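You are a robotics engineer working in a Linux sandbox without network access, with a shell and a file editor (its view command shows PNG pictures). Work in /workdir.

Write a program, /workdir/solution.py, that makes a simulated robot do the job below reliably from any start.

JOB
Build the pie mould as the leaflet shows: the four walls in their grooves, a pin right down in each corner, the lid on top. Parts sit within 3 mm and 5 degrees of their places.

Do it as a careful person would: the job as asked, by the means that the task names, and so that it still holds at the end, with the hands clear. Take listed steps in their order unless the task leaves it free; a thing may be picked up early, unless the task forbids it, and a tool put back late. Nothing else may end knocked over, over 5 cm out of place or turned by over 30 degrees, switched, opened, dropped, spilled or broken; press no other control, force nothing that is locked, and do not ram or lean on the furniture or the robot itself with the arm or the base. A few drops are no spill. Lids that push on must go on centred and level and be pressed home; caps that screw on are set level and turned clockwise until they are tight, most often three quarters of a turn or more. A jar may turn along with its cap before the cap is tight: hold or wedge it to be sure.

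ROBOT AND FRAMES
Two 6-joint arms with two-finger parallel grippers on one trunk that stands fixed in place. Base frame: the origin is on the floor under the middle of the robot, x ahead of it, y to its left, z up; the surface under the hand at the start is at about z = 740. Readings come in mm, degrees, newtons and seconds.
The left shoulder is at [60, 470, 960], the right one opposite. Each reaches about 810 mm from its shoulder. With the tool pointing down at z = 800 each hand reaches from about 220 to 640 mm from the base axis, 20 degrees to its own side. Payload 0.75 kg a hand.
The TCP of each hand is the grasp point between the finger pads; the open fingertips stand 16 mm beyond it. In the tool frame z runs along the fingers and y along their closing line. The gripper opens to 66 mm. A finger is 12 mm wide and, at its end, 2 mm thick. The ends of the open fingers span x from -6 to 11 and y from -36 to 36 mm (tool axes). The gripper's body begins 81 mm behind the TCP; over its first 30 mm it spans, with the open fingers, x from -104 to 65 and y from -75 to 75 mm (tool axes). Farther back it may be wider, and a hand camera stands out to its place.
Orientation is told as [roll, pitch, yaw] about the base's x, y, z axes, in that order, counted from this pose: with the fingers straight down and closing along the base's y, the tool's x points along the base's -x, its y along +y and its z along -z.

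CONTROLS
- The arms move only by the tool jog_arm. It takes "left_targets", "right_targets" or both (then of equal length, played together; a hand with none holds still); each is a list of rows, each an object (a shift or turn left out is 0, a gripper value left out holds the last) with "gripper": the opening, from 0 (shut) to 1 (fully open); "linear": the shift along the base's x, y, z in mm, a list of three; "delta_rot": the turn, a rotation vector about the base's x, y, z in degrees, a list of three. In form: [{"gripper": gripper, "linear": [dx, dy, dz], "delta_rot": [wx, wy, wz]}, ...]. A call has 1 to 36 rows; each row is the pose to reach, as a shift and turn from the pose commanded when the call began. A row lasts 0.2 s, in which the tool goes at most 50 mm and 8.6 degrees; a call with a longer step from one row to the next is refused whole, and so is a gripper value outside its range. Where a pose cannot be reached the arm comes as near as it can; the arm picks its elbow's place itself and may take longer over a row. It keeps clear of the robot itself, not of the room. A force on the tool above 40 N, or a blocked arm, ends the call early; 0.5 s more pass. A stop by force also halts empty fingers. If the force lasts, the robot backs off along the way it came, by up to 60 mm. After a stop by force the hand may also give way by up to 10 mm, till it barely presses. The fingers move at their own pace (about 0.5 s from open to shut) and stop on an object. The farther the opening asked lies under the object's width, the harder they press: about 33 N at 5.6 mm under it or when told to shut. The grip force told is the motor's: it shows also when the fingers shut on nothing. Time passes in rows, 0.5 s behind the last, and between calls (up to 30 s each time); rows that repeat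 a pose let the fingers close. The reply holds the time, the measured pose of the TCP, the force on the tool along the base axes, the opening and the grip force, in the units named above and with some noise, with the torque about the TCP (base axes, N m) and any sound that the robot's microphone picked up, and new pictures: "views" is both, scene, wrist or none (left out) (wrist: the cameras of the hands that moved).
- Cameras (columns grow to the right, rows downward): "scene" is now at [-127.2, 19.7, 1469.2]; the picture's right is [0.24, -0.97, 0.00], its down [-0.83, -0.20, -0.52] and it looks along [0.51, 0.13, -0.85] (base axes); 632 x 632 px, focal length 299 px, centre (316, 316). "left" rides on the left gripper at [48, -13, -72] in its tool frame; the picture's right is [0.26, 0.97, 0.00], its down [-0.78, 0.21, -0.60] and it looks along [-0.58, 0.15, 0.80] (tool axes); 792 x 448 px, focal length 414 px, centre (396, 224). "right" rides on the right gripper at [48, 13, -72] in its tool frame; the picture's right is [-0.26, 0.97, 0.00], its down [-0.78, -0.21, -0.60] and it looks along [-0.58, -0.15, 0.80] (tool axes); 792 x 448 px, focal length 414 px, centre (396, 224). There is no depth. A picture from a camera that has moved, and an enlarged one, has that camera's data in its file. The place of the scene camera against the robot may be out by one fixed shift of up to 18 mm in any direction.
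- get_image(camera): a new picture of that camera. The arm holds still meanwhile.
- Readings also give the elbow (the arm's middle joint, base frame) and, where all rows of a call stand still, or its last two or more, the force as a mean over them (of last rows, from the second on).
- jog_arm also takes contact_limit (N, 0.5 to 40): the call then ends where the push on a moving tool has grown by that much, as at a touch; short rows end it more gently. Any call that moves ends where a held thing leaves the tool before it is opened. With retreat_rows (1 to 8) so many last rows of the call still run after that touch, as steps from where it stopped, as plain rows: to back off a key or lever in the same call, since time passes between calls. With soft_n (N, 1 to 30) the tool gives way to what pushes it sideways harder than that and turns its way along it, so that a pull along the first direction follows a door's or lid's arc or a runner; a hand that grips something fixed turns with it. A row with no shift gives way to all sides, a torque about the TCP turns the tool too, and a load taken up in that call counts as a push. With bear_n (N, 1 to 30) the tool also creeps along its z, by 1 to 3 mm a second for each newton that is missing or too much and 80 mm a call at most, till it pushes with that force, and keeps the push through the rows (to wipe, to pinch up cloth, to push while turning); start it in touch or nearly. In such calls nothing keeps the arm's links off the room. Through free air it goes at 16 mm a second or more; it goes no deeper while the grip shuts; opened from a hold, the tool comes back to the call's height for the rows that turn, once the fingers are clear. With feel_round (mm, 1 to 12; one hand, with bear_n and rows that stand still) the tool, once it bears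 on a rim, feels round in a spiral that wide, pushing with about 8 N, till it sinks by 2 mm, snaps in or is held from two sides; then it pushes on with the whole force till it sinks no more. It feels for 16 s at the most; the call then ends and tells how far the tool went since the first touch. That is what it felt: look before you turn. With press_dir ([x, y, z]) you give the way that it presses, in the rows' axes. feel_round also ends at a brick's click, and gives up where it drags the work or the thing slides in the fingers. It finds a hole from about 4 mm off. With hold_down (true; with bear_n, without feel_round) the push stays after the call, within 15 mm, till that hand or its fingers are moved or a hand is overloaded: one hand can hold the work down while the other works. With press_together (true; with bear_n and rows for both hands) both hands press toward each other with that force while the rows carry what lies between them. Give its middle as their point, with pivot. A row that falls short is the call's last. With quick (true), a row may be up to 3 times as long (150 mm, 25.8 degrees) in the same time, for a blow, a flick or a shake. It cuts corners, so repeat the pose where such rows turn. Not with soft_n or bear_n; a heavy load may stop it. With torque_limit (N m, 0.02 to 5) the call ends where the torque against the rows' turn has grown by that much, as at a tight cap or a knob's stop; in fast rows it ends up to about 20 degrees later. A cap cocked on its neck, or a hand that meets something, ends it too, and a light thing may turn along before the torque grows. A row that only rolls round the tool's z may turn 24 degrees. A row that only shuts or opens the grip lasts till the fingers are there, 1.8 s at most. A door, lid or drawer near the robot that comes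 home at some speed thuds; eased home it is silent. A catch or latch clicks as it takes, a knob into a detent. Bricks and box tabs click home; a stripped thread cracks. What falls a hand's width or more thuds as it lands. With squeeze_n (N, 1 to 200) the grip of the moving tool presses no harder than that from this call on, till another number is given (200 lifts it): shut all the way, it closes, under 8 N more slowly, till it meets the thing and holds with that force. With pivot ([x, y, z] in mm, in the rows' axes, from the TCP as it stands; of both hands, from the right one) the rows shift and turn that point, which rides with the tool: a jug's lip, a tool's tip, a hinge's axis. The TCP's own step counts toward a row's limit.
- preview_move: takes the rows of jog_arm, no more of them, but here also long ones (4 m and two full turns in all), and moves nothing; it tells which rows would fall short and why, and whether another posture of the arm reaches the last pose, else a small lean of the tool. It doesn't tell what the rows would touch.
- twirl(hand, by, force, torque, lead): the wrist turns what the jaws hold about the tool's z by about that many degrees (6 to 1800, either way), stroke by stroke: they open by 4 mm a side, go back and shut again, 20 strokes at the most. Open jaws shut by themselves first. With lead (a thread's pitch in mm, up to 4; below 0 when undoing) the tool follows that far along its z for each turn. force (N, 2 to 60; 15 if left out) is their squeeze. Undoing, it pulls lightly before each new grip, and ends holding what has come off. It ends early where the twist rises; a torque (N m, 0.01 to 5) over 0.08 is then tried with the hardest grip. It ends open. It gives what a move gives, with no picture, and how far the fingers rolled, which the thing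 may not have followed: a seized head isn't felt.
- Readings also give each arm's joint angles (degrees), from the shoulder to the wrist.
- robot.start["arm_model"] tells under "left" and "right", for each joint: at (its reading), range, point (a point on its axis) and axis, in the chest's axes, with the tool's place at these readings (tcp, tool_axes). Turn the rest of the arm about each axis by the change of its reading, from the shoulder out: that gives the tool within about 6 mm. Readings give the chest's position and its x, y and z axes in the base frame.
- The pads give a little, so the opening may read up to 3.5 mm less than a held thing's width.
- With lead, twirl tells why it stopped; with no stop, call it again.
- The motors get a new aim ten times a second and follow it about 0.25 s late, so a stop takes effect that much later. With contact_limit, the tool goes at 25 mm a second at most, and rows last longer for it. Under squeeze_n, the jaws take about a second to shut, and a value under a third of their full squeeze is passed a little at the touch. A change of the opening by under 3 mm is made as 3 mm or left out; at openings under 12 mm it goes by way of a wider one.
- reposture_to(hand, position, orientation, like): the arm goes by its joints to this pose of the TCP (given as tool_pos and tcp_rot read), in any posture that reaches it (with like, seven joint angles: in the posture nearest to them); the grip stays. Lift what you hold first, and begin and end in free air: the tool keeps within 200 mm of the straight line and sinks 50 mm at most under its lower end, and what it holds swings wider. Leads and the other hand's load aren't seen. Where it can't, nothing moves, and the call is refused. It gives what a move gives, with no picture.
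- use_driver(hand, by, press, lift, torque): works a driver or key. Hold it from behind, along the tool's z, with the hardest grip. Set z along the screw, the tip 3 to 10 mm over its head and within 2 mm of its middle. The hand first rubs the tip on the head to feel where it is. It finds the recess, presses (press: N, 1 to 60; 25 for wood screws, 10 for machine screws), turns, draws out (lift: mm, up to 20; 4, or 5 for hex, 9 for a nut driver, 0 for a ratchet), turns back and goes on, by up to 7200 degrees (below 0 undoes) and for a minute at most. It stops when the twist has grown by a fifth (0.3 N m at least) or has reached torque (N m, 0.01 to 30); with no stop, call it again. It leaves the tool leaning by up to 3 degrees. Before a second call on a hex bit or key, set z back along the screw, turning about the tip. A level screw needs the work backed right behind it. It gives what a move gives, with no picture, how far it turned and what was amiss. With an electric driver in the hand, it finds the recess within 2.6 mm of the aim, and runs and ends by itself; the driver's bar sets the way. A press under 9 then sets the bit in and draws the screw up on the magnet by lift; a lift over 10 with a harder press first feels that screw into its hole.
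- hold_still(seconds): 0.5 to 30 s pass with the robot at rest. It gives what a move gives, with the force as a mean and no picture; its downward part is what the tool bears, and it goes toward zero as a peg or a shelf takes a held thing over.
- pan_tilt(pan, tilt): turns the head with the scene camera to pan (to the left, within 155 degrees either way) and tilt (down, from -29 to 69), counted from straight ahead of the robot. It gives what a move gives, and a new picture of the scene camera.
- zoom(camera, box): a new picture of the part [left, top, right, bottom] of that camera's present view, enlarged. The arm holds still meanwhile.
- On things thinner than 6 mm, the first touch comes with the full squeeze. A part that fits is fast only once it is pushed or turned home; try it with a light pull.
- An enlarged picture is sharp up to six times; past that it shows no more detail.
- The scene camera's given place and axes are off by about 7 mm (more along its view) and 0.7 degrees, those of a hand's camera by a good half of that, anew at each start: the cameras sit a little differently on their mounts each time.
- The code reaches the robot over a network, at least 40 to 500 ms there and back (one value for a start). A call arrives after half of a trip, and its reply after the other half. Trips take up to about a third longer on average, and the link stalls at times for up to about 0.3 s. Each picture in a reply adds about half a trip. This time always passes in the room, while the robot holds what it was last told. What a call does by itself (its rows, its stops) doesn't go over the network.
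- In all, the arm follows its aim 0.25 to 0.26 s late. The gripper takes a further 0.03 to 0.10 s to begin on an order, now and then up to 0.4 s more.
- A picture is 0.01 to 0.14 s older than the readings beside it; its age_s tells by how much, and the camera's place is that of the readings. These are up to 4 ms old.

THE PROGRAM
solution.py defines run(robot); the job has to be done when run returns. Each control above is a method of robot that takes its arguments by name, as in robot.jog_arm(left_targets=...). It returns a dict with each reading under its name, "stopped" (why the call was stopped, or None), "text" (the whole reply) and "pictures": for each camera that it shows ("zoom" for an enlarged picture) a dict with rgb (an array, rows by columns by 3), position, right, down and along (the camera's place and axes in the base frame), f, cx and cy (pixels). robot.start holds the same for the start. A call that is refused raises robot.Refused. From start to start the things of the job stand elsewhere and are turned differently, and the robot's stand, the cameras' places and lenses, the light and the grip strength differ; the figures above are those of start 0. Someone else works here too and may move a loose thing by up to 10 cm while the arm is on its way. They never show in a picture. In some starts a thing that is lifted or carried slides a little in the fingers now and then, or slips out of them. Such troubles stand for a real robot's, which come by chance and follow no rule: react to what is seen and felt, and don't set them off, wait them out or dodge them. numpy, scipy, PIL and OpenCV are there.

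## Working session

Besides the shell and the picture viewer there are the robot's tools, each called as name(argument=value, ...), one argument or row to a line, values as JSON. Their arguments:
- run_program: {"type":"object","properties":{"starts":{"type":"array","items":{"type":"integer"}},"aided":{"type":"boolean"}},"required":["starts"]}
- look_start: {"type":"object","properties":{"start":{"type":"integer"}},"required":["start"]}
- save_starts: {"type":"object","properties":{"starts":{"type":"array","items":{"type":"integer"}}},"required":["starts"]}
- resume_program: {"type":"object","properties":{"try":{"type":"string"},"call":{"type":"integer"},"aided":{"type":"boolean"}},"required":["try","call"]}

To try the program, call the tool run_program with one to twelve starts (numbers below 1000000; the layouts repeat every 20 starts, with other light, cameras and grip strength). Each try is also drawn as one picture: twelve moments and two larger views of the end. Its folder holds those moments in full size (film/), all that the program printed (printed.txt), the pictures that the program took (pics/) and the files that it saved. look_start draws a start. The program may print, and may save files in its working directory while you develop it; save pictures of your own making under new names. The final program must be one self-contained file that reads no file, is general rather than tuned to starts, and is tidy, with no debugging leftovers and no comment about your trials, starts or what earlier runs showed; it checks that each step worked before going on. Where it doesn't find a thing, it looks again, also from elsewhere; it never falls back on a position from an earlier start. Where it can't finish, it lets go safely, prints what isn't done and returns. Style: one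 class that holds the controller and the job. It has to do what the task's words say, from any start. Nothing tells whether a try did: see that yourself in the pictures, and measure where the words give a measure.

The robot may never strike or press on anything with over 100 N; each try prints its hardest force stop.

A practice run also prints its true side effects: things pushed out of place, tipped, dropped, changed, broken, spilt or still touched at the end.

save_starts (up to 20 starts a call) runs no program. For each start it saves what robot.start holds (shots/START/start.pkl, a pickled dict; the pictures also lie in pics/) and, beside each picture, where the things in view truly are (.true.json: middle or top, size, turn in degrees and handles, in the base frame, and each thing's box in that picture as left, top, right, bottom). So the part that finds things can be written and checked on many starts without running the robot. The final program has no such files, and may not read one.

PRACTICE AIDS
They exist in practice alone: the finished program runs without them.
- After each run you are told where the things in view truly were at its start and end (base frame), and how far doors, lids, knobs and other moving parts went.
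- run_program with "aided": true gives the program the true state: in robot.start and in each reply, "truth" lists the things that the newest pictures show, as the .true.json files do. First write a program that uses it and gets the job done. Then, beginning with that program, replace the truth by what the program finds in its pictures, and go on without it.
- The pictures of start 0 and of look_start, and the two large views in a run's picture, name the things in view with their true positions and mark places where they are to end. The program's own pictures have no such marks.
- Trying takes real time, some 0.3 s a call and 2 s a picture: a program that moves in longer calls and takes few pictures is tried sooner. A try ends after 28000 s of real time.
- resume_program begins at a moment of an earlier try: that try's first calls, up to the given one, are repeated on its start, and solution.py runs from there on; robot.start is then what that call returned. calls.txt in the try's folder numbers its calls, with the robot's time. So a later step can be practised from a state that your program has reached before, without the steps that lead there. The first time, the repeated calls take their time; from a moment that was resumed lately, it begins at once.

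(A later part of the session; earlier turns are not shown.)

```bash
cd /workdir; cat dev/src/a_geo.py
```

```text
"""Builds the pie mould: long walls, short walls, a pin in each corner, the lid.

Places are reckoned in the kit's frame (mm, degrees; origin on the board under the middle of
the mould's base, z up, y along the long grooves). One Kalman filter holds where the robot
stands, the errors of its joints and cameras, and the pose of every part; it is fed by fitting
the edges of simple models to the pictures. Grasps and routes are planned against the same
models, and every move is made in joint space with the joints' sag and friction allowed for.
"""
import functools
import itertools
from collections import Counter
from types import SimpleNamespace as Record

import cv2
import numpy as np
from scipy.spatial import ConvexHull
from scipy.spatial.transform import Rotation

inv = np.linalg.inv
norm = np.linalg.norm
RAD = np.pi / 180


# ---------------------------------------------------------------- rigid poses

def pose(shift=(0, 0, 0), turn=(0, 0, 0)):
    """4 x 4 pose from a shift and a rotation vector."""
    T = np.eye(4)
    T[:3, :3] = cv2.Rodrigues(np.array(turn, float) * RAD)[0]
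    T[:3, 3] = shift
    return T


def spin(axis, angle):
    return pose(turn=np.eye(3)[axis] * angle)


def turn_of(T):
    return Rotation.from_matrix(T[:3, :3]).as_rotvec(degrees=True)


def carry(T, points):
    return np.asarray(points) @ T[:3, :3].T + T[:3, 3]


def blend(A, B, share):
    """The pose that share of the straight way from A to B."""
    step = inv(A) @ B
    return A @ pose(step[:3, 3] * share, turn_of(step) * share)


def twists(points, axes):
    """Motion (shift at the origin, turn) for one degree about each of these lines."""
    return np.r_[np.cross(points, axes).T, np.transpose(axes)] * RAD


# ---------------------------------------------------------------- the arms

HANDS = {'left': -1, 'right': 1}
OTHER = {'left': 'right', 'right': 'left'}
UPPER_ARM, FOREARM, WRIST_TO_TCP = np.array([59.55, 0, 300]), 300.0, 199.7
LOWEST = np.array([-168, -100, 19, -168, 7, -168])
HIGHEST = np.array([168, 69, 170, 168, 121, 168])
FRICTION = np.array([0.31, 0.73, 0.33, 0.21, 0.11, 0.26])  # half the dead band, degrees
SOFTNESS = np.array([0, 0.14, 0.14, 0.55, 0.4, 0])         # sag, degrees per N m
OPEN, EMPTY = 66.0, 0.8                                    # openings of the fingers
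TOOL_DOWN = spin(1, 180)
PAD = np.array([4.0, 0, 10])                               # middle of the grip, tool frame
MOUNTS = {'left': pose((48.3, -12.75, -71.2), (-31.177, -23.949, 72.444)),
          'right': pose((48.24, 12.79, -71.6), (-25.679, -33.342, 100.795))}


def links(hand, q):
    """Frames at the six joints and at the TCP, relative to the shoulder."""
    side = HANDS[hand]
    waist = spin(2, side * q[0])
    shoulder = waist @ spin(1, q[1])
    elbow = shoulder @ pose(UPPER_ARM, (0, q[2], 0))
    roll = elbow @ pose((0, 0, FOREARM), (0, 0, side * q[3]))
    pitch = roll @ spin(1, q[4])
    twist = pitch @ spin(2, side * q[5])
    return np.array([waist, shoulder, elbow, roll, pitch, twist,
                     twist @ pose((0, 0, WRIST_TO_TCP))])


def joint_lines(hand, frames):
    """A point on each joint's axis, and that axis."""
    signs = np.array([HANDS[hand], 1, 1, HANDS[hand], 1, HANDS[hand]])
    return frames[:6, :3, 3], frames[range(6), :3, [2, 1, 1, 2, 1, 2]] * signs[:, None]


def joints_for(hand, T, bend=1):
    """Joint angles for TCP poses relative to the shoulder; a straight arm where it is too far."""
    x, y, z = (T[..., :3, 3] - T[..., :3, 2] * WRIST_TO_TCP).T
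    upper, crank = norm(UPPER_ARM), np.arctan2(UPPER_ARM[0], UPPER_ARM[2])
    span = np.clip(np.sqrt(x * x + y * y + z * z), 20, upper + FOREARM - 1e-6)
    heading = np.arctan2(y, x)
    shoulder = (np.arctan2(np.hypot(x, y), z) - crank
                - np.arccos((upper ** 2 + span ** 2 - FOREARM ** 2) / (2 * upper * span)))
    elbow = np.arccos((span ** 2 - upper ** 2 - FOREARM ** 2) / (2 * upper * FOREARM)) + crank
    c, s, cp, sp = np.cos(heading), np.sin(heading), np.cos(shoulder + elbow), np.sin(shoulder + elbow)
    M = T[..., :3, :3].swapaxes(-1, -2) @ np.array([(c * cp, s * cp, -sp), (-s, c, 0 * c),
                                                    (c * sp, s * sp, cp)]).T
    side = HANDS[hand]
    return np.array([side * heading, shoulder, elbow,
                     side * np.arctan2(bend * M[..., 2, 1], bend * M[..., 2, 0]),
                     bend * np.arccos(np.clip(M[..., 2, 2], -1, 1)),
                     side * np.arctan2(bend * M[..., 1, 2], -bend * M[..., 0, 2])]).T / RAD


def sag(hand, q):
    """How far the joints hang from their command under the arm's own weight."""
    frames = links(hand, q)
    points, axes = joint_lines(hand, frames)
    weights = [(points[2] / 2, 8, 1), ((points[2] + points[3]) / 2, 7, 2),
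               (points[3] + 90 * frames[6, :3, 2], 9, 5)]
    torque = sum((np.cross(at - points, (0, 0, -newtons)) * axes).sum(1) * (np.arange(6) <= last)
                 for at, newtons, last in weights)
    return SOFTNESS * torque / 1000


def strain(q):
    """Cost of postures: grows near the joints' stops, a straight elbow or a straight wrist."""
    room = np.minimum(q - LOWEST, HIGHEST - q) / (20, 5, 25, 30, 25, 15)
    return np.where(room < 0, np.inf, np.maximum(1 - room, 0) ** 2) @ (2, 3, 6, 2, 4, 1)


def tool_axes(heading, tilt, roll):
    """A tool that points down, tilted up toward the heading, and rolled about itself."""
    return spin(2, heading) @ spin(1, -tilt) @ TOOL_DOWN @ spin(2, roll)


# ---------------------------------------------------------------- models of things

def loop(outline):
    return np.stack([outline, np.roll(outline, -1, 0)], 1)


def circle(y, z, radius, count=20):
    angle = np.arange(count) * 2 * np.pi / count
    return np.c_[radius * np.cos(angle), y + radius * np.sin(angle), np.full(count, z)]


def loft(near, far):
    """A convex piece between two outlines."""
    near, far = np.array(near, float), np.array(far, float)
    return Record(corners=np.r_[near, far], tubes=[],
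                  edges=np.r_[loop(near), loop(far), np.stack([near, far], 1)])


def prism(outline, sweep):
    return loft(outline, np.add(outline, sweep))


def rectangle(xs, ys, z):
    return [(xs[0], ys[0], z), (xs[1], ys[0], z), (xs[1], ys[1], z), (xs[0], ys[1], z)]


def box(xs, ys, zs):
    return loft(rectangle(xs, ys, zs[0]), rectangle(xs, ys, zs[1]))


def tube(y, radius, zs, rings):
    """An upright cylinder; rings are the (height, radius) of its visible circles."""
    return Record(corners=np.r_[circle(y, zs[0], radius, 12), circle(y, zs[1], radius, 12)],
                  tubes=[(y, radius, zs)],
                  edges=np.reshape([loop(circle(y, z, r * 1.008)) for z, r in rings], (-1, 2, 3)))


def model(pieces, grow=-0.15, probes=True):
    """Edges for the cameras, and bounding planes and probe points for clearances."""
    planes = [np.unique(ConvexHull(p.corners).equations.round(6), axis=0) for p in pieces]
    most = max(map(len, planes))
    planes = np.array([np.resize(p, (most, 4)) for p in planes]) - (0, 0, 0, grow)
    corners = np.concatenate([p.corners for p in pieces])
    lines = np.concatenate([np.stack(np.split(p.corners, 2), 1)[::3] if p.tubes
                            else loft(*np.split(p.corners, 2)).edges for p in pieces])
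    points = [np.linspace(a, b, 2 + int(norm(b - a) / max(8, 3 * grow))) for a, b in lines]
    centre = (corners.min(0) + corners.max(0)) / 2
    return Record(edges=np.concatenate([p.edges for p in pieces]), planes=planes, grow=grow,
                  tubes=[t for p in pieces for t in p.tubes], corners=corners, centre=centre,
                  points=np.unique(np.concatenate(points).round(1), axis=0) if probes else None,
                  radius=norm(corners - centre, axis=1).max() + grow)


RACKS = [(-105, 235), (-165, 235), (-45, 295), (-45, 173)]


def board_pieces():
    """The board with the pin block and the wall racks."""
    return [box((-200.7, 138), (-344.8, 344.8), (-9.2, 0)),
            box((-177.3, -153.1), (-325.8, -150.1), (0, 30.3)),
            *(box((x + 3.9 * side, x + 10 * side), (y - 25, y + 25), (0, 14))
              for x, y in RACKS for side in (-1, 1))]


def base_pieces():
    """The mould's base plate with the rails of its grooves."""
    plate = box((-53.2, 53.2), (-103.35, 103.35), (0, 2.9))
    plate.edges = plate.edges[4:8]
    pieces, rail = [plate], [(1.8, 4), (5.8, 4), (5.8, 14), (3.8, 14), (1.8, 11)]
    for a, b in itertools.product((-1, 1), repeat=2):
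        pieces += [prism([(40 * a + b * u, -76, z) for u, z in rail], (0, 152, 0)),
                   prism([(-27, 90 * a + b * u, z) for u, z in rail], (54, 0, 0)),
                   prism([(40 * a - 5, b * (94.3 + u), z) for u, z in rail], (10, 0, 0))]
    return pieces


def wall_pieces(half, knuckle_zs, chamfer):
    end = half - 6.2
    outline = [(-end, 0), (end, 0), (end, 72 - chamfer), (end - chamfer, 72),
               (chamfer - end, 72), (-end, 72 - chamfer)]
    rings = [(knuckle_zs[0], 5.5), (knuckle_zs[1], 5.5), (knuckle_zs[1], 4.1)]
    return [prism([(-1.55, y, z) for y, z in outline], (3.1, 0, 0)),
            tube(-half, 5.5, knuckle_zs, rings), tube(half, 5.5, knuckle_zs, rings)]


def lid_pieces():
    def octagon(x, y, cut, z):
        half = [(x, y - cut), (x - cut, y), (cut - x, y), (-x, y - cut)]
        return [(s * a, s * b, z) for s in (1, -1) for a, b in half]

    plug = prism(octagon(36, 86, 9, 0), (0, 0, 8))
    plug.edges = plug.edges[:0]
    return [prism(octagon(42.7, 92.8, 18.7, 8), (0, 0, 9)), plug,
            tube(0, 7.6, (17, 28.3), [(17, 7.6)]),
            tube(0, 13.7, (28.3, 40.5), [(28.3, 13.7), (40.5, 13.7)])]


def pin_pieces():
    return [tube(0, 2, (4, 65), []), tube(0, 0.6, (0, 2), [(0.5, 0.5)]),
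            tube(0, 6.4, (65, 80), [(65, 6.4), (80, 6.4)])]


PIECES = {'long': wall_pieces(90, (0, 36), 2), 'short': wall_pieces(40, (36.5, 72), 0.01),
          'pin': pin_pieces(), 'lid': lid_pieces(), 'base': base_pieces()}
MODELS = {kind: model(pieces, probes=kind != 'base') for kind, pieces in PIECES.items()}
KIT = model(board_pieces(), probes=False)
LID_MARGIN = model([box((-53, 53), (-103, 103), (2, 40))])
ROOM = model([box((-1200, 1200), (-1200, 1200), (-200, -12)),          # the table
              box((240, 1200), (-1200, 1200), (-12, 600))],            # the leaflet and beyond
             probes=False)
DECK = model([box((-400, 168), (-700, 700), (600, 830))], probes=False)
COLUMN = model([tube(0, 85, (-110, 45), []), tube(0, 135, (-220, -110), [])], probes=False)
UPPER = model([box((-30, 30), (-35, 35), (0, 320)), box((0, 85), (-35, 35), (275, 325))], 5)
FORE = model([box((-25, 25), (-30, 30), (0, 325))], 5)


@functools.lru_cache(None)
def palm_model(hand):
    """The gripper's body: rail, motor, wrist, bracket and camera."""
    y = MOUNTS[hand][1, 3]
    return model([box((-30, 25), (-75, 75), (-111, -81)), box((-32, 32), (-35, 35), (-200, -111)),
                  box((-104, -30), (-23, 23), (-140, -84)),
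                  box((34, 65), (y - 16, y + 16), (-105, -62))], 4)


@functools.lru_cache(None)
def finger_model(gap):
    pieces = []
    for side in (-1, 1):
        tip, waist, root = [rectangle(xs, side * (gap / 2 + np.array(ys)), z) for xs, ys, z in (
            ((-1.1, 8.9), (0.2, 2), 16), ((-15.1, 17), (4, 19), -24), ((-28, 33), (4, 28), -50))]
        pieces += [loft(tip, waist), loft(waist, root), prism(root, (0, 0, -31))]
    return model(pieces, 0.5)


def fingertip_outline():
    """The edges that the open fingers show to their own camera."""
    edges = []
    for side in (-1, 1):
        x_near, x_far, y = 8.92, -1.06, OPEN / 2 + 0.23
        edges += [np.array(line) * (1, side, 1) for line in (
            [(x_near, y, 16), (x_far, y, 16)], [(x_far, y, 16), (-15, y + 3.76, -24)],
            [(x_near, y + 1.78, 16), (14, y + 12.46, -9)])]
    return Record(edges=np.array(edges), tubes=[])


FINGERTIPS = fingertip_outline()

# in the leaflet's order: kind, where the kit keeps it, where it belongs on the base
PARTS = {name: Record(kind=kind, home=pose((*home, 0)), seat=pose(seat, (0, 0, turn)))
         for name, kind, home, seat, turn in (
             ('base', 'base', (0, 0), (0, 0, 0), 0),
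             ('far long wall', 'long', RACKS[0], (40, 0, 4), 0),
             ('near long wall', 'long', RACKS[1], (-40, 0, 4), 0),
             ('left short wall', 'short', RACKS[2], (0, 90, 4), 90),
             ('right short wall', 'short', RACKS[3], (0, -90, 4), 90),
             ('far left pin', 'pin', (-165.5, -170), (40, 90, 11), 0),
             ('near right pin', 'pin', (-165.5, -305.5), (-40, -90, 11), 0),
             ('near left pin', 'pin', (-165.5, -215.2), (-40, 90, 11), 0),
             ('far right pin', 'pin', (-165.5, -260.3), (40, -90, 11), 0),
             ('lid', 'lid', (-70, -235), (0, 0, 68.3), 0))}


def clearance(a, pose_a, b, pose_b):
    """A lower bound for the distance between two models; below zero where they overlap."""
    M = inv(pose_b) @ pose_a
    coarse = (b.planes @ np.append(carry(M, a.centre), 1)).max(1) - a.radius
    if coarse.min() > 40:
        return coarse.min()
    least = np.inf
    for probe, planes, T in ((a, b.planes[coarse <= 40], M), (b, a.planes, inv(M))):
        if probe.points is not None:
            depth = planes[..., :3] @ carry(T, probe.points).T + planes[..., 3:]
            least = min(least, depth.max(1).min() - probe.grow)
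    return least


def hidden(shape, eye, points):
    """Which points the model hides from the eye (all in the model's frame)."""
    rays = points - eye
    share = np.clip(rays @ (shape.centre - eye) / (rays * rays).sum(1), 0, 1)
    near = norm(eye + share[:, None] * rays - shape.centre, axis=1) < shape.radius
    height = shape.planes @ np.append(eye, 1)
    outside = height.max(1) > 0
    if near.any() and outside.any():
        slope = shape.planes[outside, :, :3] @ rays[near].T
        crossing = -height[outside, :, None] / np.where(slope == 0, 1e-12, slope)
        enter = np.where(slope < 0, crossing, 0).max(1)
        leave = np.where(slope >= 0, crossing, 1).min(1)
        near[near] = (np.maximum(enter, 0) < np.minimum(leave, 1)).any(0)
        return near
    return np.zeros(len(points), bool)


def screened(bodies, eye, points):
    """Which points any of the bodies, each a (model, pose), hides from the eye."""
    return np.any([hidden(shape, carry(inv(T), eye), carry(inv(T), points)) for shape, T in bodies], 0)


def outline(shape, eye):
    """The model's edges, with the sides of its cylinders as the eye sees them."""
    lines = [shape.edges]
    for y, radius, zs in shape.tubes:
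        toward = np.arctan2(eye[1] - y, eye[0])
        aside = np.arccos(min(1, radius / np.hypot(eye[0], eye[1] - y)))
        lines += [[[(radius * np.cos(a), y + radius * np.sin(a), z) for z in zs]]
                  for a in (toward - aside, toward + aside)]
    return np.concatenate(lines)


# ---------------------------------------------------------------- edges in pictures

BINS, BORDER = 12, 128


def make_view(camera, picture):
    tones = cv2.GaussianBlur(2 * np.sqrt(picture['rgb'].astype(np.float32) + 12), (0, 0), 0.8)
    return Record(camera=camera, f=picture['f'], centre=np.array([picture['cx'], picture['cy']]),
                  size=np.array(tones.shape[1::-1]), tones=tones, maps=None,
                  gx=cv2.Scharr(tones, -1, 1, 0) / 32, gy=cv2.Scharr(tones, -1, 0, 1) / 32)


def halved(view):
    size = view.size // 2
    gx, gy = [2 * cv2.resize(g, size.tolist(), interpolation=cv2.INTER_AREA) for g in (view.gx, view.gy)]
    return Record(f=view.f / 2, centre=view.centre / 2, size=size, maps=None, gx=gx, gy=gy)


def on_level(view, camera, spots, height):
    """Where the rays through these spots come down to that height."""
    rays = (spots - view.centre) @ camera[:3, :2].T + view.f * camera[:3, 2]
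    return camera[:3, 3] + rays * (height - camera[2, 3]) / np.minimum(rays[..., 2:], -1)


def pixels(view, points):
    return view.centre + view.f * points[..., :2] / np.maximum(points[..., 2:], 1)


def brass_head(view, T):
    """From 0.1 to 1: how yellow the view is at the head of a pin with this pose (camera frame)."""
    spots = pixels(view, carry(T, np.r_[circle(0, 69, 4, 6), circle(0, 76, 4, 6)]))
    column, row = np.clip(spots, 0, view.size - 1).astype(int).T
    return np.clip(4 * np.sort(np.log(view.tones[row, column]) @ (-2, 4, -2))[-4] - 0.6, 0.1, 1)


def image_normals(view, points, directions):
    along = pixels(view, points + 0.05 * directions) - pixels(view, points)
    return along[:, ::-1] * (-1, 1) / (norm(along, axis=1)[:, None] + 1e-12)


def spread_along(view, lines, step, margin):
    """Points, step pixels apart, on those stretches of the lines (camera frame) in view."""
    low, high = view.centre + margin, view.size - view.centre + margin
    sides = np.array([(view.f, 0, low[0]), (-view.f, 0, high[0]),
                      (0, view.f, low[1]), (0, -view.f, high[1])])
    a, b = lines[:, 0] @ sides.T, lines[:, 1] @ sides.T
    cut = a / np.where(a == b, 1e-12, a - b)
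    first = np.where(a < 0, np.where(b < 0, 2, cut), 0).max(1)
    last = np.where(b < 0, cut, 1).min(1, initial=1)
    run = lines[:, 1] - lines[:, 0]
    length = norm(pixels(view, lines[:, 0] + last[:, None] * run)
                  - pixels(view, lines[:, 0] + first[:, None] * run), axis=1)
    count = np.where(last > first, length / step + np.arange(len(lines)) * 0.618 % 1, 0).astype(int)
    line = np.repeat(np.arange(len(lines)), count)
    rank = np.arange(len(line)) - (np.cumsum(count) - count)[line]
    share = first[line] + (rank + 0.5) / count[line] * (last - first)[line]
    return lines[line, 0] + share[:, None] * run[line], run[line] / norm(run[line], axis=1)[:, None]


def edge_peaks(view, spots, normals, reach=12):
    """Offsets and strengths of the like-directed edges along each spot's normal."""
    tangents = normals[:, ::-1] * (1, -1)
    offsets = np.arange(-reach, reach + 1)
    gx = gy = 0
    for aside in (-1.5, 0, 1.5):
        at = ((spots + aside * tangents - 0.5)[:, None]
              + offsets[:, None] * normals[:, None]).astype(np.float32)
        gx = gx + cv2.remap(view.gx, at, None, cv2.INTER_LINEAR) / 3
        gy = gy + cv2.remap(view.gy, at, None, cv2.INTER_LINEAR) / 3
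    across, along = [norm(gx * d[:, 0, None, None] + gy * d[:, 1, None, None], axis=2)
                     for d in (normals, tangents)]
    before, here, after = across[:, :-2], across[:, 1:-1], across[:, 2:]
    peak = (here > before) & (here >= after)
    power = np.maximum(here - 2 * along[:, 1:-1], 0) ** 2
    fine = 0.5 * (before - after) / np.minimum(before - 2 * here + after, -1e-6)
    return offsets[1:-1] + peak * fine, peak * power / (power + 0.25)


def edge_maps(view):
    """Half-size maps, one for each direction, of how much edge there is beyond the clutter."""
    if view.maps is None:
        xx, xy, yy = [(a * b).sum(2) for a, b in
                      ((view.gx, view.gx), (view.gx, view.gy), (view.gy, view.gy))]
        maps = []
        for angle in np.arange(BINS) * np.pi / BINS:
            c, s = float(np.cos(angle)), float(np.sin(angle))
            across = np.abs(c * c * xx + 2 * c * s * xy + s * s * yy)
            power = np.maximum(np.sqrt(across) - 2 * np.sqrt(np.abs(xx + yy - across)), 0) ** 2
            half = cv2.resize(power / (power + 0.5), (view.size // 2).tolist(), interpolation=cv2.INTER_AREA)
            maps.append(cv2.GaussianBlur(half, (0, 0), 0.75)
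                        - 0.7 * cv2.GaussianBlur(half, (0, 0), 3.75))
        view.maps = np.pad(maps, ((0, 0), (BORDER, BORDER), (BORDER, BORDER)))
    return view.maps


def best_shift(view, spots, normals, radius):
    """The shift, within the radius, that lays the spots best on edges, and its merit."""
    r = int(radius // 2)
    windows = np.lib.stride_tricks.sliding_window_view(edge_maps(view), (2 * r + 1,) * 2, (1, 2))
    bins = np.round(np.arctan2(normals[:, 1], normals[:, 0]) * BINS / np.pi).astype(int) % BINS
    cell = np.clip(spots // 2, r - BORDER, view.size // 2 + BORDER - r - 1).astype(int) + BORDER - r
    merit = windows[bins, cell[:, 1], cell[:, 0]].sum(0)
    row, column = np.unravel_index(merit.argmax(), merit.shape)
    return merit.max(), 2.0 * np.array([column - r, row - r])
```

```bash
cd /workdir; cat dev/src/b_est.py
```

```text
# ---------------------------------------------------------------- grasps and viewpoints

STILL, UP = np.eye(4), np.array([0, 0, 1.0])
WALLS = ('long', 'short')
TURNS = {'long': (0, 180), 'short': (0, 180), 'pin': range(0, 360, 15), 'lid': (0, 180)}
RISE = {'long': 10, 'short': 10, 'pin': 65, 'lid': 15}     # from its seat till a part is free
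# how a part may have stirred since it was seen: at rest (own axes), in the fingers (tool axes)
STIR = {'long': (1, 1, 1, 0.5, 3, 0.5), 'short': (1, 1, 1, 1, 4, 1), 'pin': (1, 1, 3, 1, 1, 0),
        'lid': (2, 2, 1, 1, 1, 1.5), 'base': (0.7, 0.7, 0, 0, 0, 0.4),
        'grooved': (0.3, 0.7, 0.3, 0.3, 3.5, 0.3), 'held': (3.5, 0.3, 3.5, 1, 3, 0.5)}
# ways out of a tight place: mm straight up, back along the fingers, and up by the shoulder joint
DETOURS = [(0, 0, 0), (30, 0, 0), (0, 50, 0), (0, 0, 45), (65, 0, 0), (0, 0, 85), (0, 110, 0),
           (110, 0, 0), (0, 0, 140), (70, 90, 0), (0, 0, 250), (0, 120, 250)]
DRIFT = np.array([0.6, 0.6, 0.6, 0.16, 0.16, 0.16])        # what the arm model leaves unexplained


def raised(T, height):
    return pose(height * UP) @ T


def way_out(T, aloft):
    """The direction in which fingers leave a grip: upward in their own plane, or straight back."""
    up = UP - T[2, 1] * T[:3, 1]
    return -T[:3, 2] if aloft or T[2, 2] > -0.35 else up / norm(up)


def grasp_at(spot, axes, width, cost, depth=6, family=None, spare=False):
    """A grip whose fingertips pass a spot of the part by that depth.

    Grips of one family differ only by the part's symmetry; those without one cannot set the
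    part in. A spare one leaves room for the other hand to take over.
    """
    T = pose(spot) @ axes @ pose((0, 0, depth - 6) - PAD)
    return Record(T=T, width=width, gap=width + (20 if depth == 6 else 9), cost=cost, depth=depth,
                  family=family, spare=spare, back=carry(T, (0, 0, -90)))


def wall_grasps(kind):
    half, knuckle, heights, places = ((90, 18, (60,), range(-60, 61, 10)) if kind == 'long' else
                                      (40, 54.2, (61, 65), range(-21, 22, 7)))
    bulges = model(PIECES[kind][1:])
    for side, roll in itertools.product((-1, 1), (0, 180)):
        on_plate = [grasp_at((0, side * y, z), tool_axes(90 * side, tilt, roll), 3,
                             (y / (6.4 + half / 4.2)) ** 2 + (z - heights[0]) / 3 + (tilt / 35) ** 2,
                             family=(y, z, tilt, roll), spare=y < -half / 3 and tilt >= 40)
                    for y in places for z in heights for tilt in range(0, 66, 5)]
        on_plate += [grasp_at((0, side * y, 11), TOOL_DOWN @ tool_axes(90 * side, tilt, roll), 3, 6,
                              spare=True)
                     for y in (19 - half, 0) for tilt in range(0, 91, 15)]
        yield from (g for g in on_plate if clearance(finger_model(3), g.T, bulges, STILL) > 1)
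        for tilt in range(-45, 66, 10) if kind == 'short' else ():
            yield grasp_at((0, -side * half, 61), tool_axes(90 * side, tilt, roll), 11,
                           6 + (tilt / 35) ** 2, spare=True)
        for face, slant in itertools.product((-90, 90), range(-10, 51, 10)):      # a knuckle's ends
            axes = spin(2, -face * side * slant / 90) @ spin(1, face) @ spin(2, 90 + roll)
            yield grasp_at((0, side * (half + 3), knuckle), axes, 36, 6 + (slant / 30) ** 2, depth=3)


def pin_grasps():
    for heading, roll in itertools.product(TURNS['pin'], (0, 180)):
        for depth, tilt in [(6, tilt) for tilt in range(0, 66, 5)] + [(3, t) for t in range(40, 101, 5)]:
            yield grasp_at((0, 0, 74), tool_axes(heading, tilt, roll), 13, 6 - depth + (tilt / 45) ** 2
                           if depth < 6 else (tilt / 35) ** 2, depth,
                           family=(depth, tilt, roll) if tilt <= 70 else None)
        for tilt in range(40, 131, 15):
            yield grasp_at((0, 0, 45), tool_axes(heading, tilt, roll), 4, 5, depth=3, spare=True)


def lid_grasps():
    for heading, tilt, roll in itertools.product(range(0, 360, 15), range(0, 66, 5), (0, 180)):
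        yield grasp_at((0, 0, 33), tool_axes(heading, tilt, roll), 27, (tilt / 35) ** 2,
                       family=(heading % 180, tilt, roll))


@functools.lru_cache(None)
def grasps(kind):
    return list(wall_grasps(kind) if kind in WALLS else pin_grasps() if kind == 'pin' else lid_grasps())


@functools.lru_cache(None)
def attitudes(kind):
    """Turns in which a part may rest: flat, upright, or propped up in any way."""
    level = {'pin': (84.6,), 'lid': (0,), 'base': (0,)}.get(kind, (0, 90))
    propped = {'lid': (10, 30, 50), 'base': ()}.get(kind, range(10, 171, 20))
    rolls = (0,) if kind == 'pin' else range(0, 180, 20)
    angles = [(turn, tilt, 0) for tilt in level for turn in range(-90, 270 if tilt else 90, 8)]
    angles += itertools.product(range(0, 360, 15), propped, rolls)
    return [spin(2, turn) @ spin(1, tilt) @ spin(2, roll) for turn, tilt, roll in angles]


def viewpoint(hand, target, distance, heading, tilt):
    """The tool pose from which its camera sees the target between the fingertips."""
    axes = tool_axes(heading, tilt, 0)
    return pose(target - carry(axes @ MOUNTS[hand], (0, -0.1 * distance, distance))) @ axes


def cheapest(options, surcharge, patience=np.inf):
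    """The least total of a (cost, ...) option and its surcharge, and that option or None.

    Surcharges are slow to reckon; the search ends after so many that were no better.
    """
    least, best, waited = np.inf, None, 0
    for cost, *option in sorted(options, key=lambda option: option[0]):
        if cost >= least or best and waited > patience:
            break
        total = cost + surcharge(*option)
        waited += 1
        if total < least:
            least, best, waited = total, option, 0
    return least, best


class MouldBuilder:
    """The estimate of the scene, the control of the arms and the job."""

    def __init__(self, robot):
        self.robot = robot
        self.random = np.random.default_rng(0)
        self.lenses = {camera: make_view(camera, picture)
                       for camera, picture in robot.start['pictures'].items()}
        # Each frame is parent @ before @ (six numbers of the state) @ after.
        self.tree = {'stand': ('kit', STILL, pose((-500, 0, -752))),
                     'scene camera': ('stand', STILL, STILL)}
        spreads = {'stand': (100, 100, 3, 0.1, 0.1, 6), 'scene camera': (10, 10, 12, 0.7, 0.7, 0.7)}
        for hand, side in HANDS.items():
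            for name, parent, before, spread in (
                    (' base', 'stand', pose((60, -470 * side, 960)), (4, 4, 4, 0.1, 0.1, 0.1)),
                    (' joints', hand + ' base', STILL, (0.8, 0.8, 0.8, 2, 2, 2.5)),
                    ('', hand + ' joints', STILL, DRIFT),
                    (' camera', hand, MOUNTS[hand], (3, 3, 7, 0.3, 0.3, 0.3))):
                self.tree[hand + name], spreads[hand + name] = (parent, before, STILL), spread
        for part in PARTS:
            self.tree[part] = ('kit', PARTS[part].home, STILL)
            spreads[part] = (0.3, 0.3, 0, 0, 0, 0.1) if part == 'base' else (1, 1, 0.2, 0.7, 0.7, 0.7)
        self.block = {name: slice(6 * i, 6 * i + 6) for i, name in enumerate(self.tree)}
        self.x = np.zeros(6 * len(self.tree))
        self.P = np.diag(np.concatenate([spreads[name] for name in self.tree]) ** 2.0)
        self.q, self.gap, self.aim = {}, {}, {}
        self.lost, self.sighted, self.last_sure = set(), [], {}
        self.tries, self.nudges = Counter(), Counter()
        self.lead = {hand: np.array([-FRICTION, FRICTION]) for hand in HANDS}
        self.read(robot.start)

    # ------------------------------------------------------------ the estimate

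    def frame(self, name, x=None):
        """The pose of a frame of the tree in the kit's frame."""
        if name == 'kit':
            return STILL
        parent, before, after = self.tree[name]
        own = (self.x if x is None else x)[self.block[name]]
        if name.endswith(' joints'):
            hand = name.split()[0]
            return self.frame(parent, x) @ links(hand, self.q[hand] + own)[-1]
        return self.frame(parent, x) @ before @ pose(own[:3], own[3:]) @ after

    def motion(self, name, x):
        """How a frame moves for each number of the state."""
        J = np.zeros((6, len(x)))
        while name != 'kit':
            parent, before, _ = self.tree[name]
            own, columns = x[self.block[name]], J[:, self.block[name]]
            T = self.frame(parent, x) @ before
            if name.endswith(' joints'):
                hand = name.split()[0]
                columns[:] = twists(*joint_lines(hand, T @ links(hand, self.q[hand] + own)))
            else:
                columns[:3, :3] = T[:3, :3]
                T = T @ pose(own[:3], own[3:])
                columns[:, 3:] = twists(T[:3, 3], T[:3, :3].T)
            name = parent
        return J

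    def doubt(self, name, spread, keep=1.0):
        """Keeps that share of what is known of a frame's own numbers, and adds a spread."""
        block = self.block[name]
        self.x[block] *= keep
        self.P[block] *= keep
        self.P[:, block] *= keep
        self.P[block, block] += np.diag(np.square(spread))

    def attach(self, part, parent, spread, T=None):
        """Lets a part ride with the kit, base or a hand; the spread is about its foot or the grip."""
        local = inv(self.frame(parent)) @ (self.frame(part) if T is None else T)
        before = pose(PAD) if parent in HANDS else local
        self.tree[part] = (parent, before, inv(before) @ local)
        self.doubt(part, spread, keep=0)

    def holder(self, part):
        parent = self.tree[part][0]
        return parent if parent in HANDS else None

    def load(self, hand):
        return [part for part in PARTS if self.holder(part) == hand]

    def known(self, without=None):
        return [part for part in PARTS if part != without and part not in self.lost]

    def seat(self, part):
        return self.frame('base') @ PARTS[part].seat

    def middle(self, part):
        return carry(self.frame(part), self.shape(part).centre)

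    def read(self, reply):
        """Takes over the joint angles (from the TCP, which reads more finely) and the openings."""
        for hand, side in HANDS.items():
            T = pose(np.subtract(reply[hand + '_tool_pos'], (60, -470 * side, 960)))
            T[:3, :3] = Rotation.from_euler('xyz', reply[hand + '_tcp_rot'], degrees=True).as_matrix()
            q = joints_for(hand, T @ TOOL_DOWN, 1 if reply[hand + '_joint angles'][5] >= 0 else -1)
            turned = norm(q - self.q.get(hand, q))
            keep = np.exp(-(turned + min(2 * turned, 2)) / 80)
            self.doubt(hand, DRIFT * np.sqrt(1 - keep ** 2), keep)
            self.q[hand], self.gap[hand] = q, reply[hand + '_finger_gap']

    def tool_at(self, hand, q):
        """Where the tool truly is at these joint readings."""
        drift = self.x[self.block[hand]]
        return (self.frame(hand + ' base') @ links(hand, q + self.x[self.block[hand + ' joints']])[-1]
                @ pose(drift[:3], drift[3:]))

    def solve(self, hand, T):
        """The joint readings at which the tool truly is at T."""
        drift = self.x[self.block[hand]]
        local = inv(self.frame(hand + ' base')) @ T @ inv(pose(drift[:3], drift[3:]))
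        return joints_for(hand, local) - self.x[self.block[hand + ' joints']]

    def arm_bodies(self, hand, q=None, gap=None):
        """Fingers, palm, forearm and upper arm, each as (model, pose)."""
        q = self.q[hand] if q is None else q
        gap = self.gap[hand] if gap is None else gap
        frames = self.frame(hand + ' base') @ links(hand, q + self.x[self.block[hand + ' joints']])
        tool = self.tool_at(hand, q)
        return [(finger_model(max(round(gap), 0)), tool), (palm_model(hand), tool),
                (FORE, frames[2]), (UPPER, frames[1])]

    def shape(self, name):
        return KIT if name == 'kit' else FINGERTIPS if name in HANDS else MODELS[PARTS[name].kind]

    # ------------------------------------------------------------ seeing

    def take(self, camera, point=None, scale=0.45):
        """A picture; enlarged round the point to about so many mm a pixel, if one is given."""
        lens = self.lenses[camera]
        if point is not None:
            local = carry(inv(self.frame(camera + ' camera')), point)
            zoom = min(6, local[2] / lens.f / scale)
            if zoom > 1.2:
                half = lens.size / 2 / zoom
                middle = np.clip(pixels(lens, local), half, lens.size - half)
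                corners = np.r_[middle - half, middle + half].round().astype(int).tolist()
                return make_view(camera, self.robot.zoom(camera=camera, box=corners)['pictures']['zoom'])
        return make_view(camera, self.robot.get_image(camera=camera)['pictures'][camera])

    def samples(self, view, names, x, step=5, margin=-3):
        """Points on the visible edges of the named frames' models."""
        camera = self.frame(view.camera + ' camera', x)
        blockers = [(self.shape(name), self.frame(name, x))
                    for name in dict.fromkeys(['kit', *self.known(), *names])]
        blockers += self.arm_bodies('left') + self.arm_bodies('right')
        owners, points, directions = [], [], []
        for i, name in enumerate(names):
            M = inv(camera) @ self.frame(name, x)
            lines = carry(M, outline(self.shape(name), inv(M)[:3, 3]))
            spots, along = spread_along(view, lines, step, margin)
            owners.append(np.full(len(spots), i))
            points.append(spots)
            directions.append(along)
        owners, points, directions = map(np.concatenate, (owners, points, directions))
        seen = np.ones(len(points), bool)
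        for shape, T in blockers if view.camera not in names else ():
            M = inv(T) @ camera
            seen[seen] = ~hidden(shape, M[:3, 3], carry(M, points[seen]))
        return Record(view=view, names=names, x=x, owners=owners[seen], points=points[seen],
                      directions=directions[seen], spots=pixels(view, points[seen]),
                      normals=image_normals(view, points[seen], directions[seen]))

    def moved(self, sample, x):
        """The sample's spots and normals at another state."""
        points, directions = sample.points.copy(), sample.directions.copy()
        camera = sample.view.camera + ' camera'
        old, new = self.frame(camera, sample.x), inv(self.frame(camera, x))
        for i, name in enumerate(sample.names):
            M, own = new @ self.frame(name, x) @ inv(self.frame(name, sample.x)) @ old, sample.owners == i
            points[own], directions[own] = carry(M, points[own]), directions[own] @ M[:3, :3].T
        return pixels(sample.view, points), image_normals(sample.view, points, directions)

    def slopes(self, sample, x):
        """How far each spot moves along its normal for each number of the state."""
        camera = sample.view.camera + ' camera'
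        T, depth = self.frame(camera, sample.x), sample.points[:, 2:]
        inward = (sample.normals * sample.points[:, :2]).sum(1, keepdims=True) / depth
        pull = (np.c_[sample.normals, -inward] * sample.view.f / depth) @ T[:3, :3].T
        lever = np.c_[pull, np.cross(carry(T, sample.points), pull)]
        J = -lever @ self.motion(camera, x)
        for i, name in enumerate(sample.names):
            J[sample.owners == i] += lever[sample.owners == i] @ self.motion(name, x)
        return J

    def posterior(self, x, J, offsets, weights):
        """State and covariance, given offsets measured from where the spots lie at x."""
        live = np.flatnonzero(np.abs(J).max(0) > 1e-9)
        J, P = J[:, live], self.P[np.ix_(live, live)]
        information = J.T @ (J * weights[:, None])
        gain = self.P[:, live] @ inv(np.eye(len(live)) + information @ P)
        return (self.x + gain @ (J.T @ (weights * (offsets + J @ (x - self.x)[live]))),
                self.P - gain @ information @ self.P[live])

    def guesses(self, view, names, most):
        """States, drawn from the estimate's spread, at which the models lie well on the view."""
        sample = self.samples(view, names, self.x, step=7, margin=20)
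        if len(sample.spots) < 15:
            return []
        draws = 1.2 * self.random.standard_normal((most, len(self.x))) @ np.linalg.cholesky(
            self.P + 1e-8 * np.eye(len(self.x))).T
        trial = np.array([self.moved(sample, self.x + draw)[0] - sample.spots for draw in draws[:20]])
        shifts = trial.mean(1)
        narrow, wide = np.sqrt(np.abs(np.linalg.eigvalsh(shifts.T @ shifts / len(shifts))))
        warp = (trial - shifts[:, None]).std()
        if wide + warp < 1.5:
            return []
        radius = np.clip(2.5 * narrow + 2, 4, 56)
        left_over = max(0, 1 - radius / (2.5 * wide))
        found = []
        for draw in draws[:int(20 + 6 * (warp + left_over * wide / 3) ** 2)]:
            spots, normals = self.moved(sample, self.x + draw)
            back = (sample.spots - spots).mean(0) * (1 - left_over)
            merit, shift = best_shift(view, spots + back, normals, radius)
            found.append((merit, self.x + draw, spots + back + shift))
        states, taken = [], []
        for _, x, wanted in sorted(found, key=lambda guess: -guess[0]):
            if all(norm(wanted - other, axis=1).mean() > 2 for other in taken):
                for _ in range(2):
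                    offsets = ((wanted - self.moved(sample, x)[0]) * sample.normals).sum(1)
                    x = self.posterior(x, self.slopes(sample, x), offsets, np.full(len(offsets), 0.1))[0]
                states.append(x)
                taken.append(wanted)
            if len(states) == 5:
                break
        return states

    def refine(self, views, names, x):
        """Draws the models' edges onto those in the views, starting at the state x."""
        for blurs in ((3, 2.5, 2, 1.5, 1.2, 1), (1.3, 1, 1)):
            samples = [s for s in (self.samples(view, names, x) for view in views) if len(s.spots)]
            if not samples:
                return Record(merit=-np.inf, quality=0, count=0)
            J = np.concatenate([self.slopes(sample, x) for sample in samples])
            peaks, strengths = map(np.concatenate, zip(*(
                edge_peaks(s.view, s.spots, s.normals) for s in samples)))
            rough = np.concatenate([0.12 * s.view.f / s.points[:, 2] for s in samples])
            origin = x
            for blur in np.repeat(blurs, 2):
                variance = blur ** 2 + rough ** 2
                miss = peaks - (J @ (x - origin))[:, None]
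                shares = strengths * np.exp(-miss ** 2 / (2 * variance[:, None]))
                support = shares.sum(1) + 1e-9
                x, P = self.posterior(origin, J, (shares * peaks).sum(1) / support,
                                      support / (support + 0.15) / (3 * variance))
        scores = np.log1p(support / 0.15)
        surprise = (x - self.x) @ np.linalg.solve(self.P + 1e-8 * np.eye(len(x)), x - self.x)
        return Record(x=x, P=(P + P.T) / 2, quality=scores.mean(), count=len(scores),
                      merit=(scores - 0.6).sum() - 0.7 * surprise)

    def best_fit(self, views, names, most):
        starts = [self.x] + [x for view in views for x in self.guesses(view, names, most)]
        return max((self.refine(views, names, x) for x in starts), key=lambda result: result.merit)

    def fit(self, views, names, need=0.9, most=400):
        """Updates the estimate from the views, if the named models are there to be seen."""
        best = self.best_fit(views, names, most)
        good = best.quality > need and best.count >= 20 and best.merit > 0
        if good:
            self.x, self.P = best.x, best.P
        return good

    def landmarks(self, without=None):
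        """The kit and the parts that lie at well-known places on it."""
        return ['kit'] + [part for part in self.known(without) if not self.holder(part)
                          and np.trace(self.P[self.block[part], self.block[part]][:3, :3]) < 9]

    def look(self, part, scale=0.45):
        """Pictures from the cameras that see the part, each fitted to the things round it."""
        middle, views = self.middle(part) - 25 * UP * bool(self.holder(part)), []
        for camera, lens in self.lenses.items():
            seen = self.samples(lens, [part], self.x, step=2)
            if camera == 'scene' or 2 * seen.points[:, 2].sum() / lens.f > 50:
                views.append(self.take(camera, middle, scale))
                self.fit(views[-1:], self.landmarks(without=part))
        return views

    def locate(self, part, views=None):
        """Finds where a part is now, in the fingers or at rest; False if it does not show there."""
        views, held = views or self.look(part), self.holder(part)
        manner = 'held' if held else 'grooved' if self.grooved(part) else PARTS[part].kind
        stir, P = np.array(STIR[manner]), self.P.copy()
        for widen in [1, 3] + [(1, 1, 1, 1, 12, 1)] * bool(held):
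            self.doubt(part, stir * widen)
            if self.fit(views, [part], need=1.1):
                self.last_sure.pop(part, None)
                return True
        self.P = P
        return False

    def require(self, part):
        views = self.look(part)
        self.review(['base'], views)
        if 'base' in self.lost or not self.locate(part, views):
            raise RuntimeError(f'the {part} or the base is not where it was')

    def review(self, parts, views):
        """Locates anew those parts that should show well and do not; failing that, they are lost."""
        for part in parts:
            match = self.refine(views, [part], self.x)
            if match.count > 120 and match.quality < 1.3 and not self.locate(part, views):
                self.lost.add(part)

    def unexplained(self, view):
        """The view without the arms, the room and the edges of things whose places are known."""
        camera = self.frame(view.camera + ' camera')
        grid = np.moveaxis(np.mgrid[2:view.size[0]:4, 2:view.size[1]:4], 0, 2).transpose(1, 0, 2)
        ground = on_level(view, camera, grid.reshape(-1, 2), 0)
        free = (np.abs(ground[:, 0] + 34) < 194) & ~screened(
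            self.arm_bodies('left') + self.arm_bodies('right'), camera[:3, 3], ground)
        mask = cv2.erode(free.reshape(grid.shape[:2]).astype(np.float32), np.ones((5, 5)))
        mask = cv2.resize(mask, view.size.tolist())
        for spot in self.samples(view, self.landmarks(), self.x, step=2).spots:
            cv2.circle(mask, spot.astype(int).tolist(), 2, 0, -1)
        return Record(**{**vars(view), 'maps': None, 'gx': view.gx * mask[..., None],
                         'gy': view.gy * mask[..., None]})

    def sightings(self, view, part, reach):
        """The poses round its last place at which a part's outline best matches the view."""
        shape, camera = self.shape(part), self.frame(view.camera + ' camera')
        pin = PARTS[part].kind == 'pin'
        coarse, radius = (view, 40) if pin else (halved(view), 110)

        def match(view, T, radius):
            M = inv(camera) @ T
            eye, middle = inv(M)[:3, 3], carry(M, shape.centre)
            points, along = spread_along(view, carry(M, outline(shape, eye)), 5, radius)
            seen = ~hidden(shape, eye, carry(inv(M), points))
            if seen.sum() < 15 or middle[2] < 100:
                return 0, T
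            merit, shift = best_shift(view, pixels(view, points[seen]),
                                      image_normals(view, points[seen], along[seen]),
                                      min(120, radius * view.f / middle[2]))
            place = carry(T, shape.centre)
            T = pose(on_level(view, camera, pixels(view, middle) + shift, place[2]) - place) @ T
            return merit / np.sqrt(seen.sum()) * (brass_head(view, inv(camera) @ T) if pin else 1), T

        def varied(T, degrees):
            middle = carry(T, shape.centre)
            ray = (middle - camera[:3, 3]) / norm(middle - camera[:3, 3])
            return pose(middle + ray * self.random.normal(0, 2.5 * degrees),
                        self.random.normal(0, degrees, 3)) @ pose(-middle) @ T

        def distinct(matches, count):
            best, ends = [], []
            for _, T in sorted(matches, key=lambda match: -match[0]):
                here = carry(T, [shape.centre, shape.centre + 30 * UP])
                if len(best) < count and all(norm(here - other) > 12 for other in ends):
                    best.append(T)
                    ends.append(here)
            return best

        span = np.arange(radius - reach, reach, 2 * radius)
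        places = self.middle(part)[:2] + list(itertools.product(span - span.mean(), repeat=2))
        matches = [match(coarse, pose((*place - carry(turn, shape.centre)[:2],
                                       -carry(turn, shape.corners)[:, 2].min())) @ turn, radius + 10)
                   for place in places for turn in attitudes(PARTS[part].kind)]
        for seen_in, count, degrees in ((coarse, 80, 7), (coarse, 40, 5), (view, 30, 3)):
            matches = [match(seen_in, varied(T, degrees * (i > 0)), 10)
                       for T in distinct(matches, count) for i in range(20)]
        return distinct(matches, 6)

    def scan(self, views, part, reach):
        """Tries a lost part where it was, at its places in the kit, and all round."""
        kind, last, masked = PARTS[part].kind, self.frame(part), [self.unexplained(v) for v in views]
        stir = np.add(STIR['grooved'], 0.3) if kind in WALLS else np.add(STIR[kind], 1)
        trials = [(T, stir, None) for T in (last, PARTS[part].home, self.seat(part))]
        trials += [(T, (15, 15, 15, 4, 4, 4), view)
                   for view in masked for T in self.sightings(view, part, reach)]
        x, P, tree, best = self.x, self.P, dict(self.tree), (7, None)
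        things = self.obstacles('left', part, other_arm=False)
        for T, spread, seen_in in trials:
            self.x, self.P = x.copy(), P.copy()
            self.attach(part, 'kit', spread, T)
            if seen_in:
                first = self.refine([seen_in], [part], self.x)
                if first.quality < 1:
                    continue
                self.x, self.P = first.x, first.P
                self.doubt(part, (0.5,) * 6)
            result = self.best_fit(masked if seen_in else views, [part], 150)
            if result.quality > 1.15 and result.count >= 20:
                T = self.frame(part, result.x)
                gap = 0 if kind == 'base' else min(clearance(MODELS[kind], T, *thing) for thing in things)
                possible = gap < 4 and (gap > -7 or not seen_in) and all(
                    norm(carry(T - self.frame(twin), self.shape(part).centre)) > 25
                    for twin in self.known(part) if PARTS[twin].kind == kind)
                repeats = sum(norm((T - earlier)[:3, 3]) < 8 for earlier in self.sighted)
                score = possible * (result.quality - 1) * result.count / (1 + repeats / 2)
                if kind == 'pin':
                    score *= max(brass_head(v, inv(self.frame(v.camera + ' camera')) @ T) for v in views)
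                best = max(best, (score, T), key=lambda trial: trial[0])
        self.x, self.P, self.tree = x, P, tree
        if best[1] is not None:
            self.lost.discard(part)
            self.sighted.append(best[1])
            self.last_sure[part] = last
            self.attach(part, 'kit', STIR['base'] if kind == 'base' else (1,) * 6, best[1])
            self.fit(views, [part])

    def find_kit(self):
        """Finds the kit with the head camera, which then stays as it is."""
        for pan, widen in ((0, 0), (25, 40), (-25, 40), (0, 80)):
            reply = self.robot.pan_tilt(pan=pan, tilt=50)
            picture = reply['pictures']['scene']
            u, _, v = np.linalg.svd(np.c_[picture['right'], picture['down'], picture['along']])
            given = pose(picture['position'])
            given[:3, :3] = u @ v
            self.tree['scene camera'] = ('stand', given, STILL)
            self.doubt('stand', (widen, widen, 0, 0, 0, widen / 2))
            if (self.fit([make_view('scene', picture)], ['kit', *PARTS], need=0.7, most=2500)
                    and self.fit([self.take('scene', (-40, 0, 0), 1.2)], ['kit', *PARTS], need=1.2)):
                return
        raise RuntimeError('the kit is not to be seen')
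```

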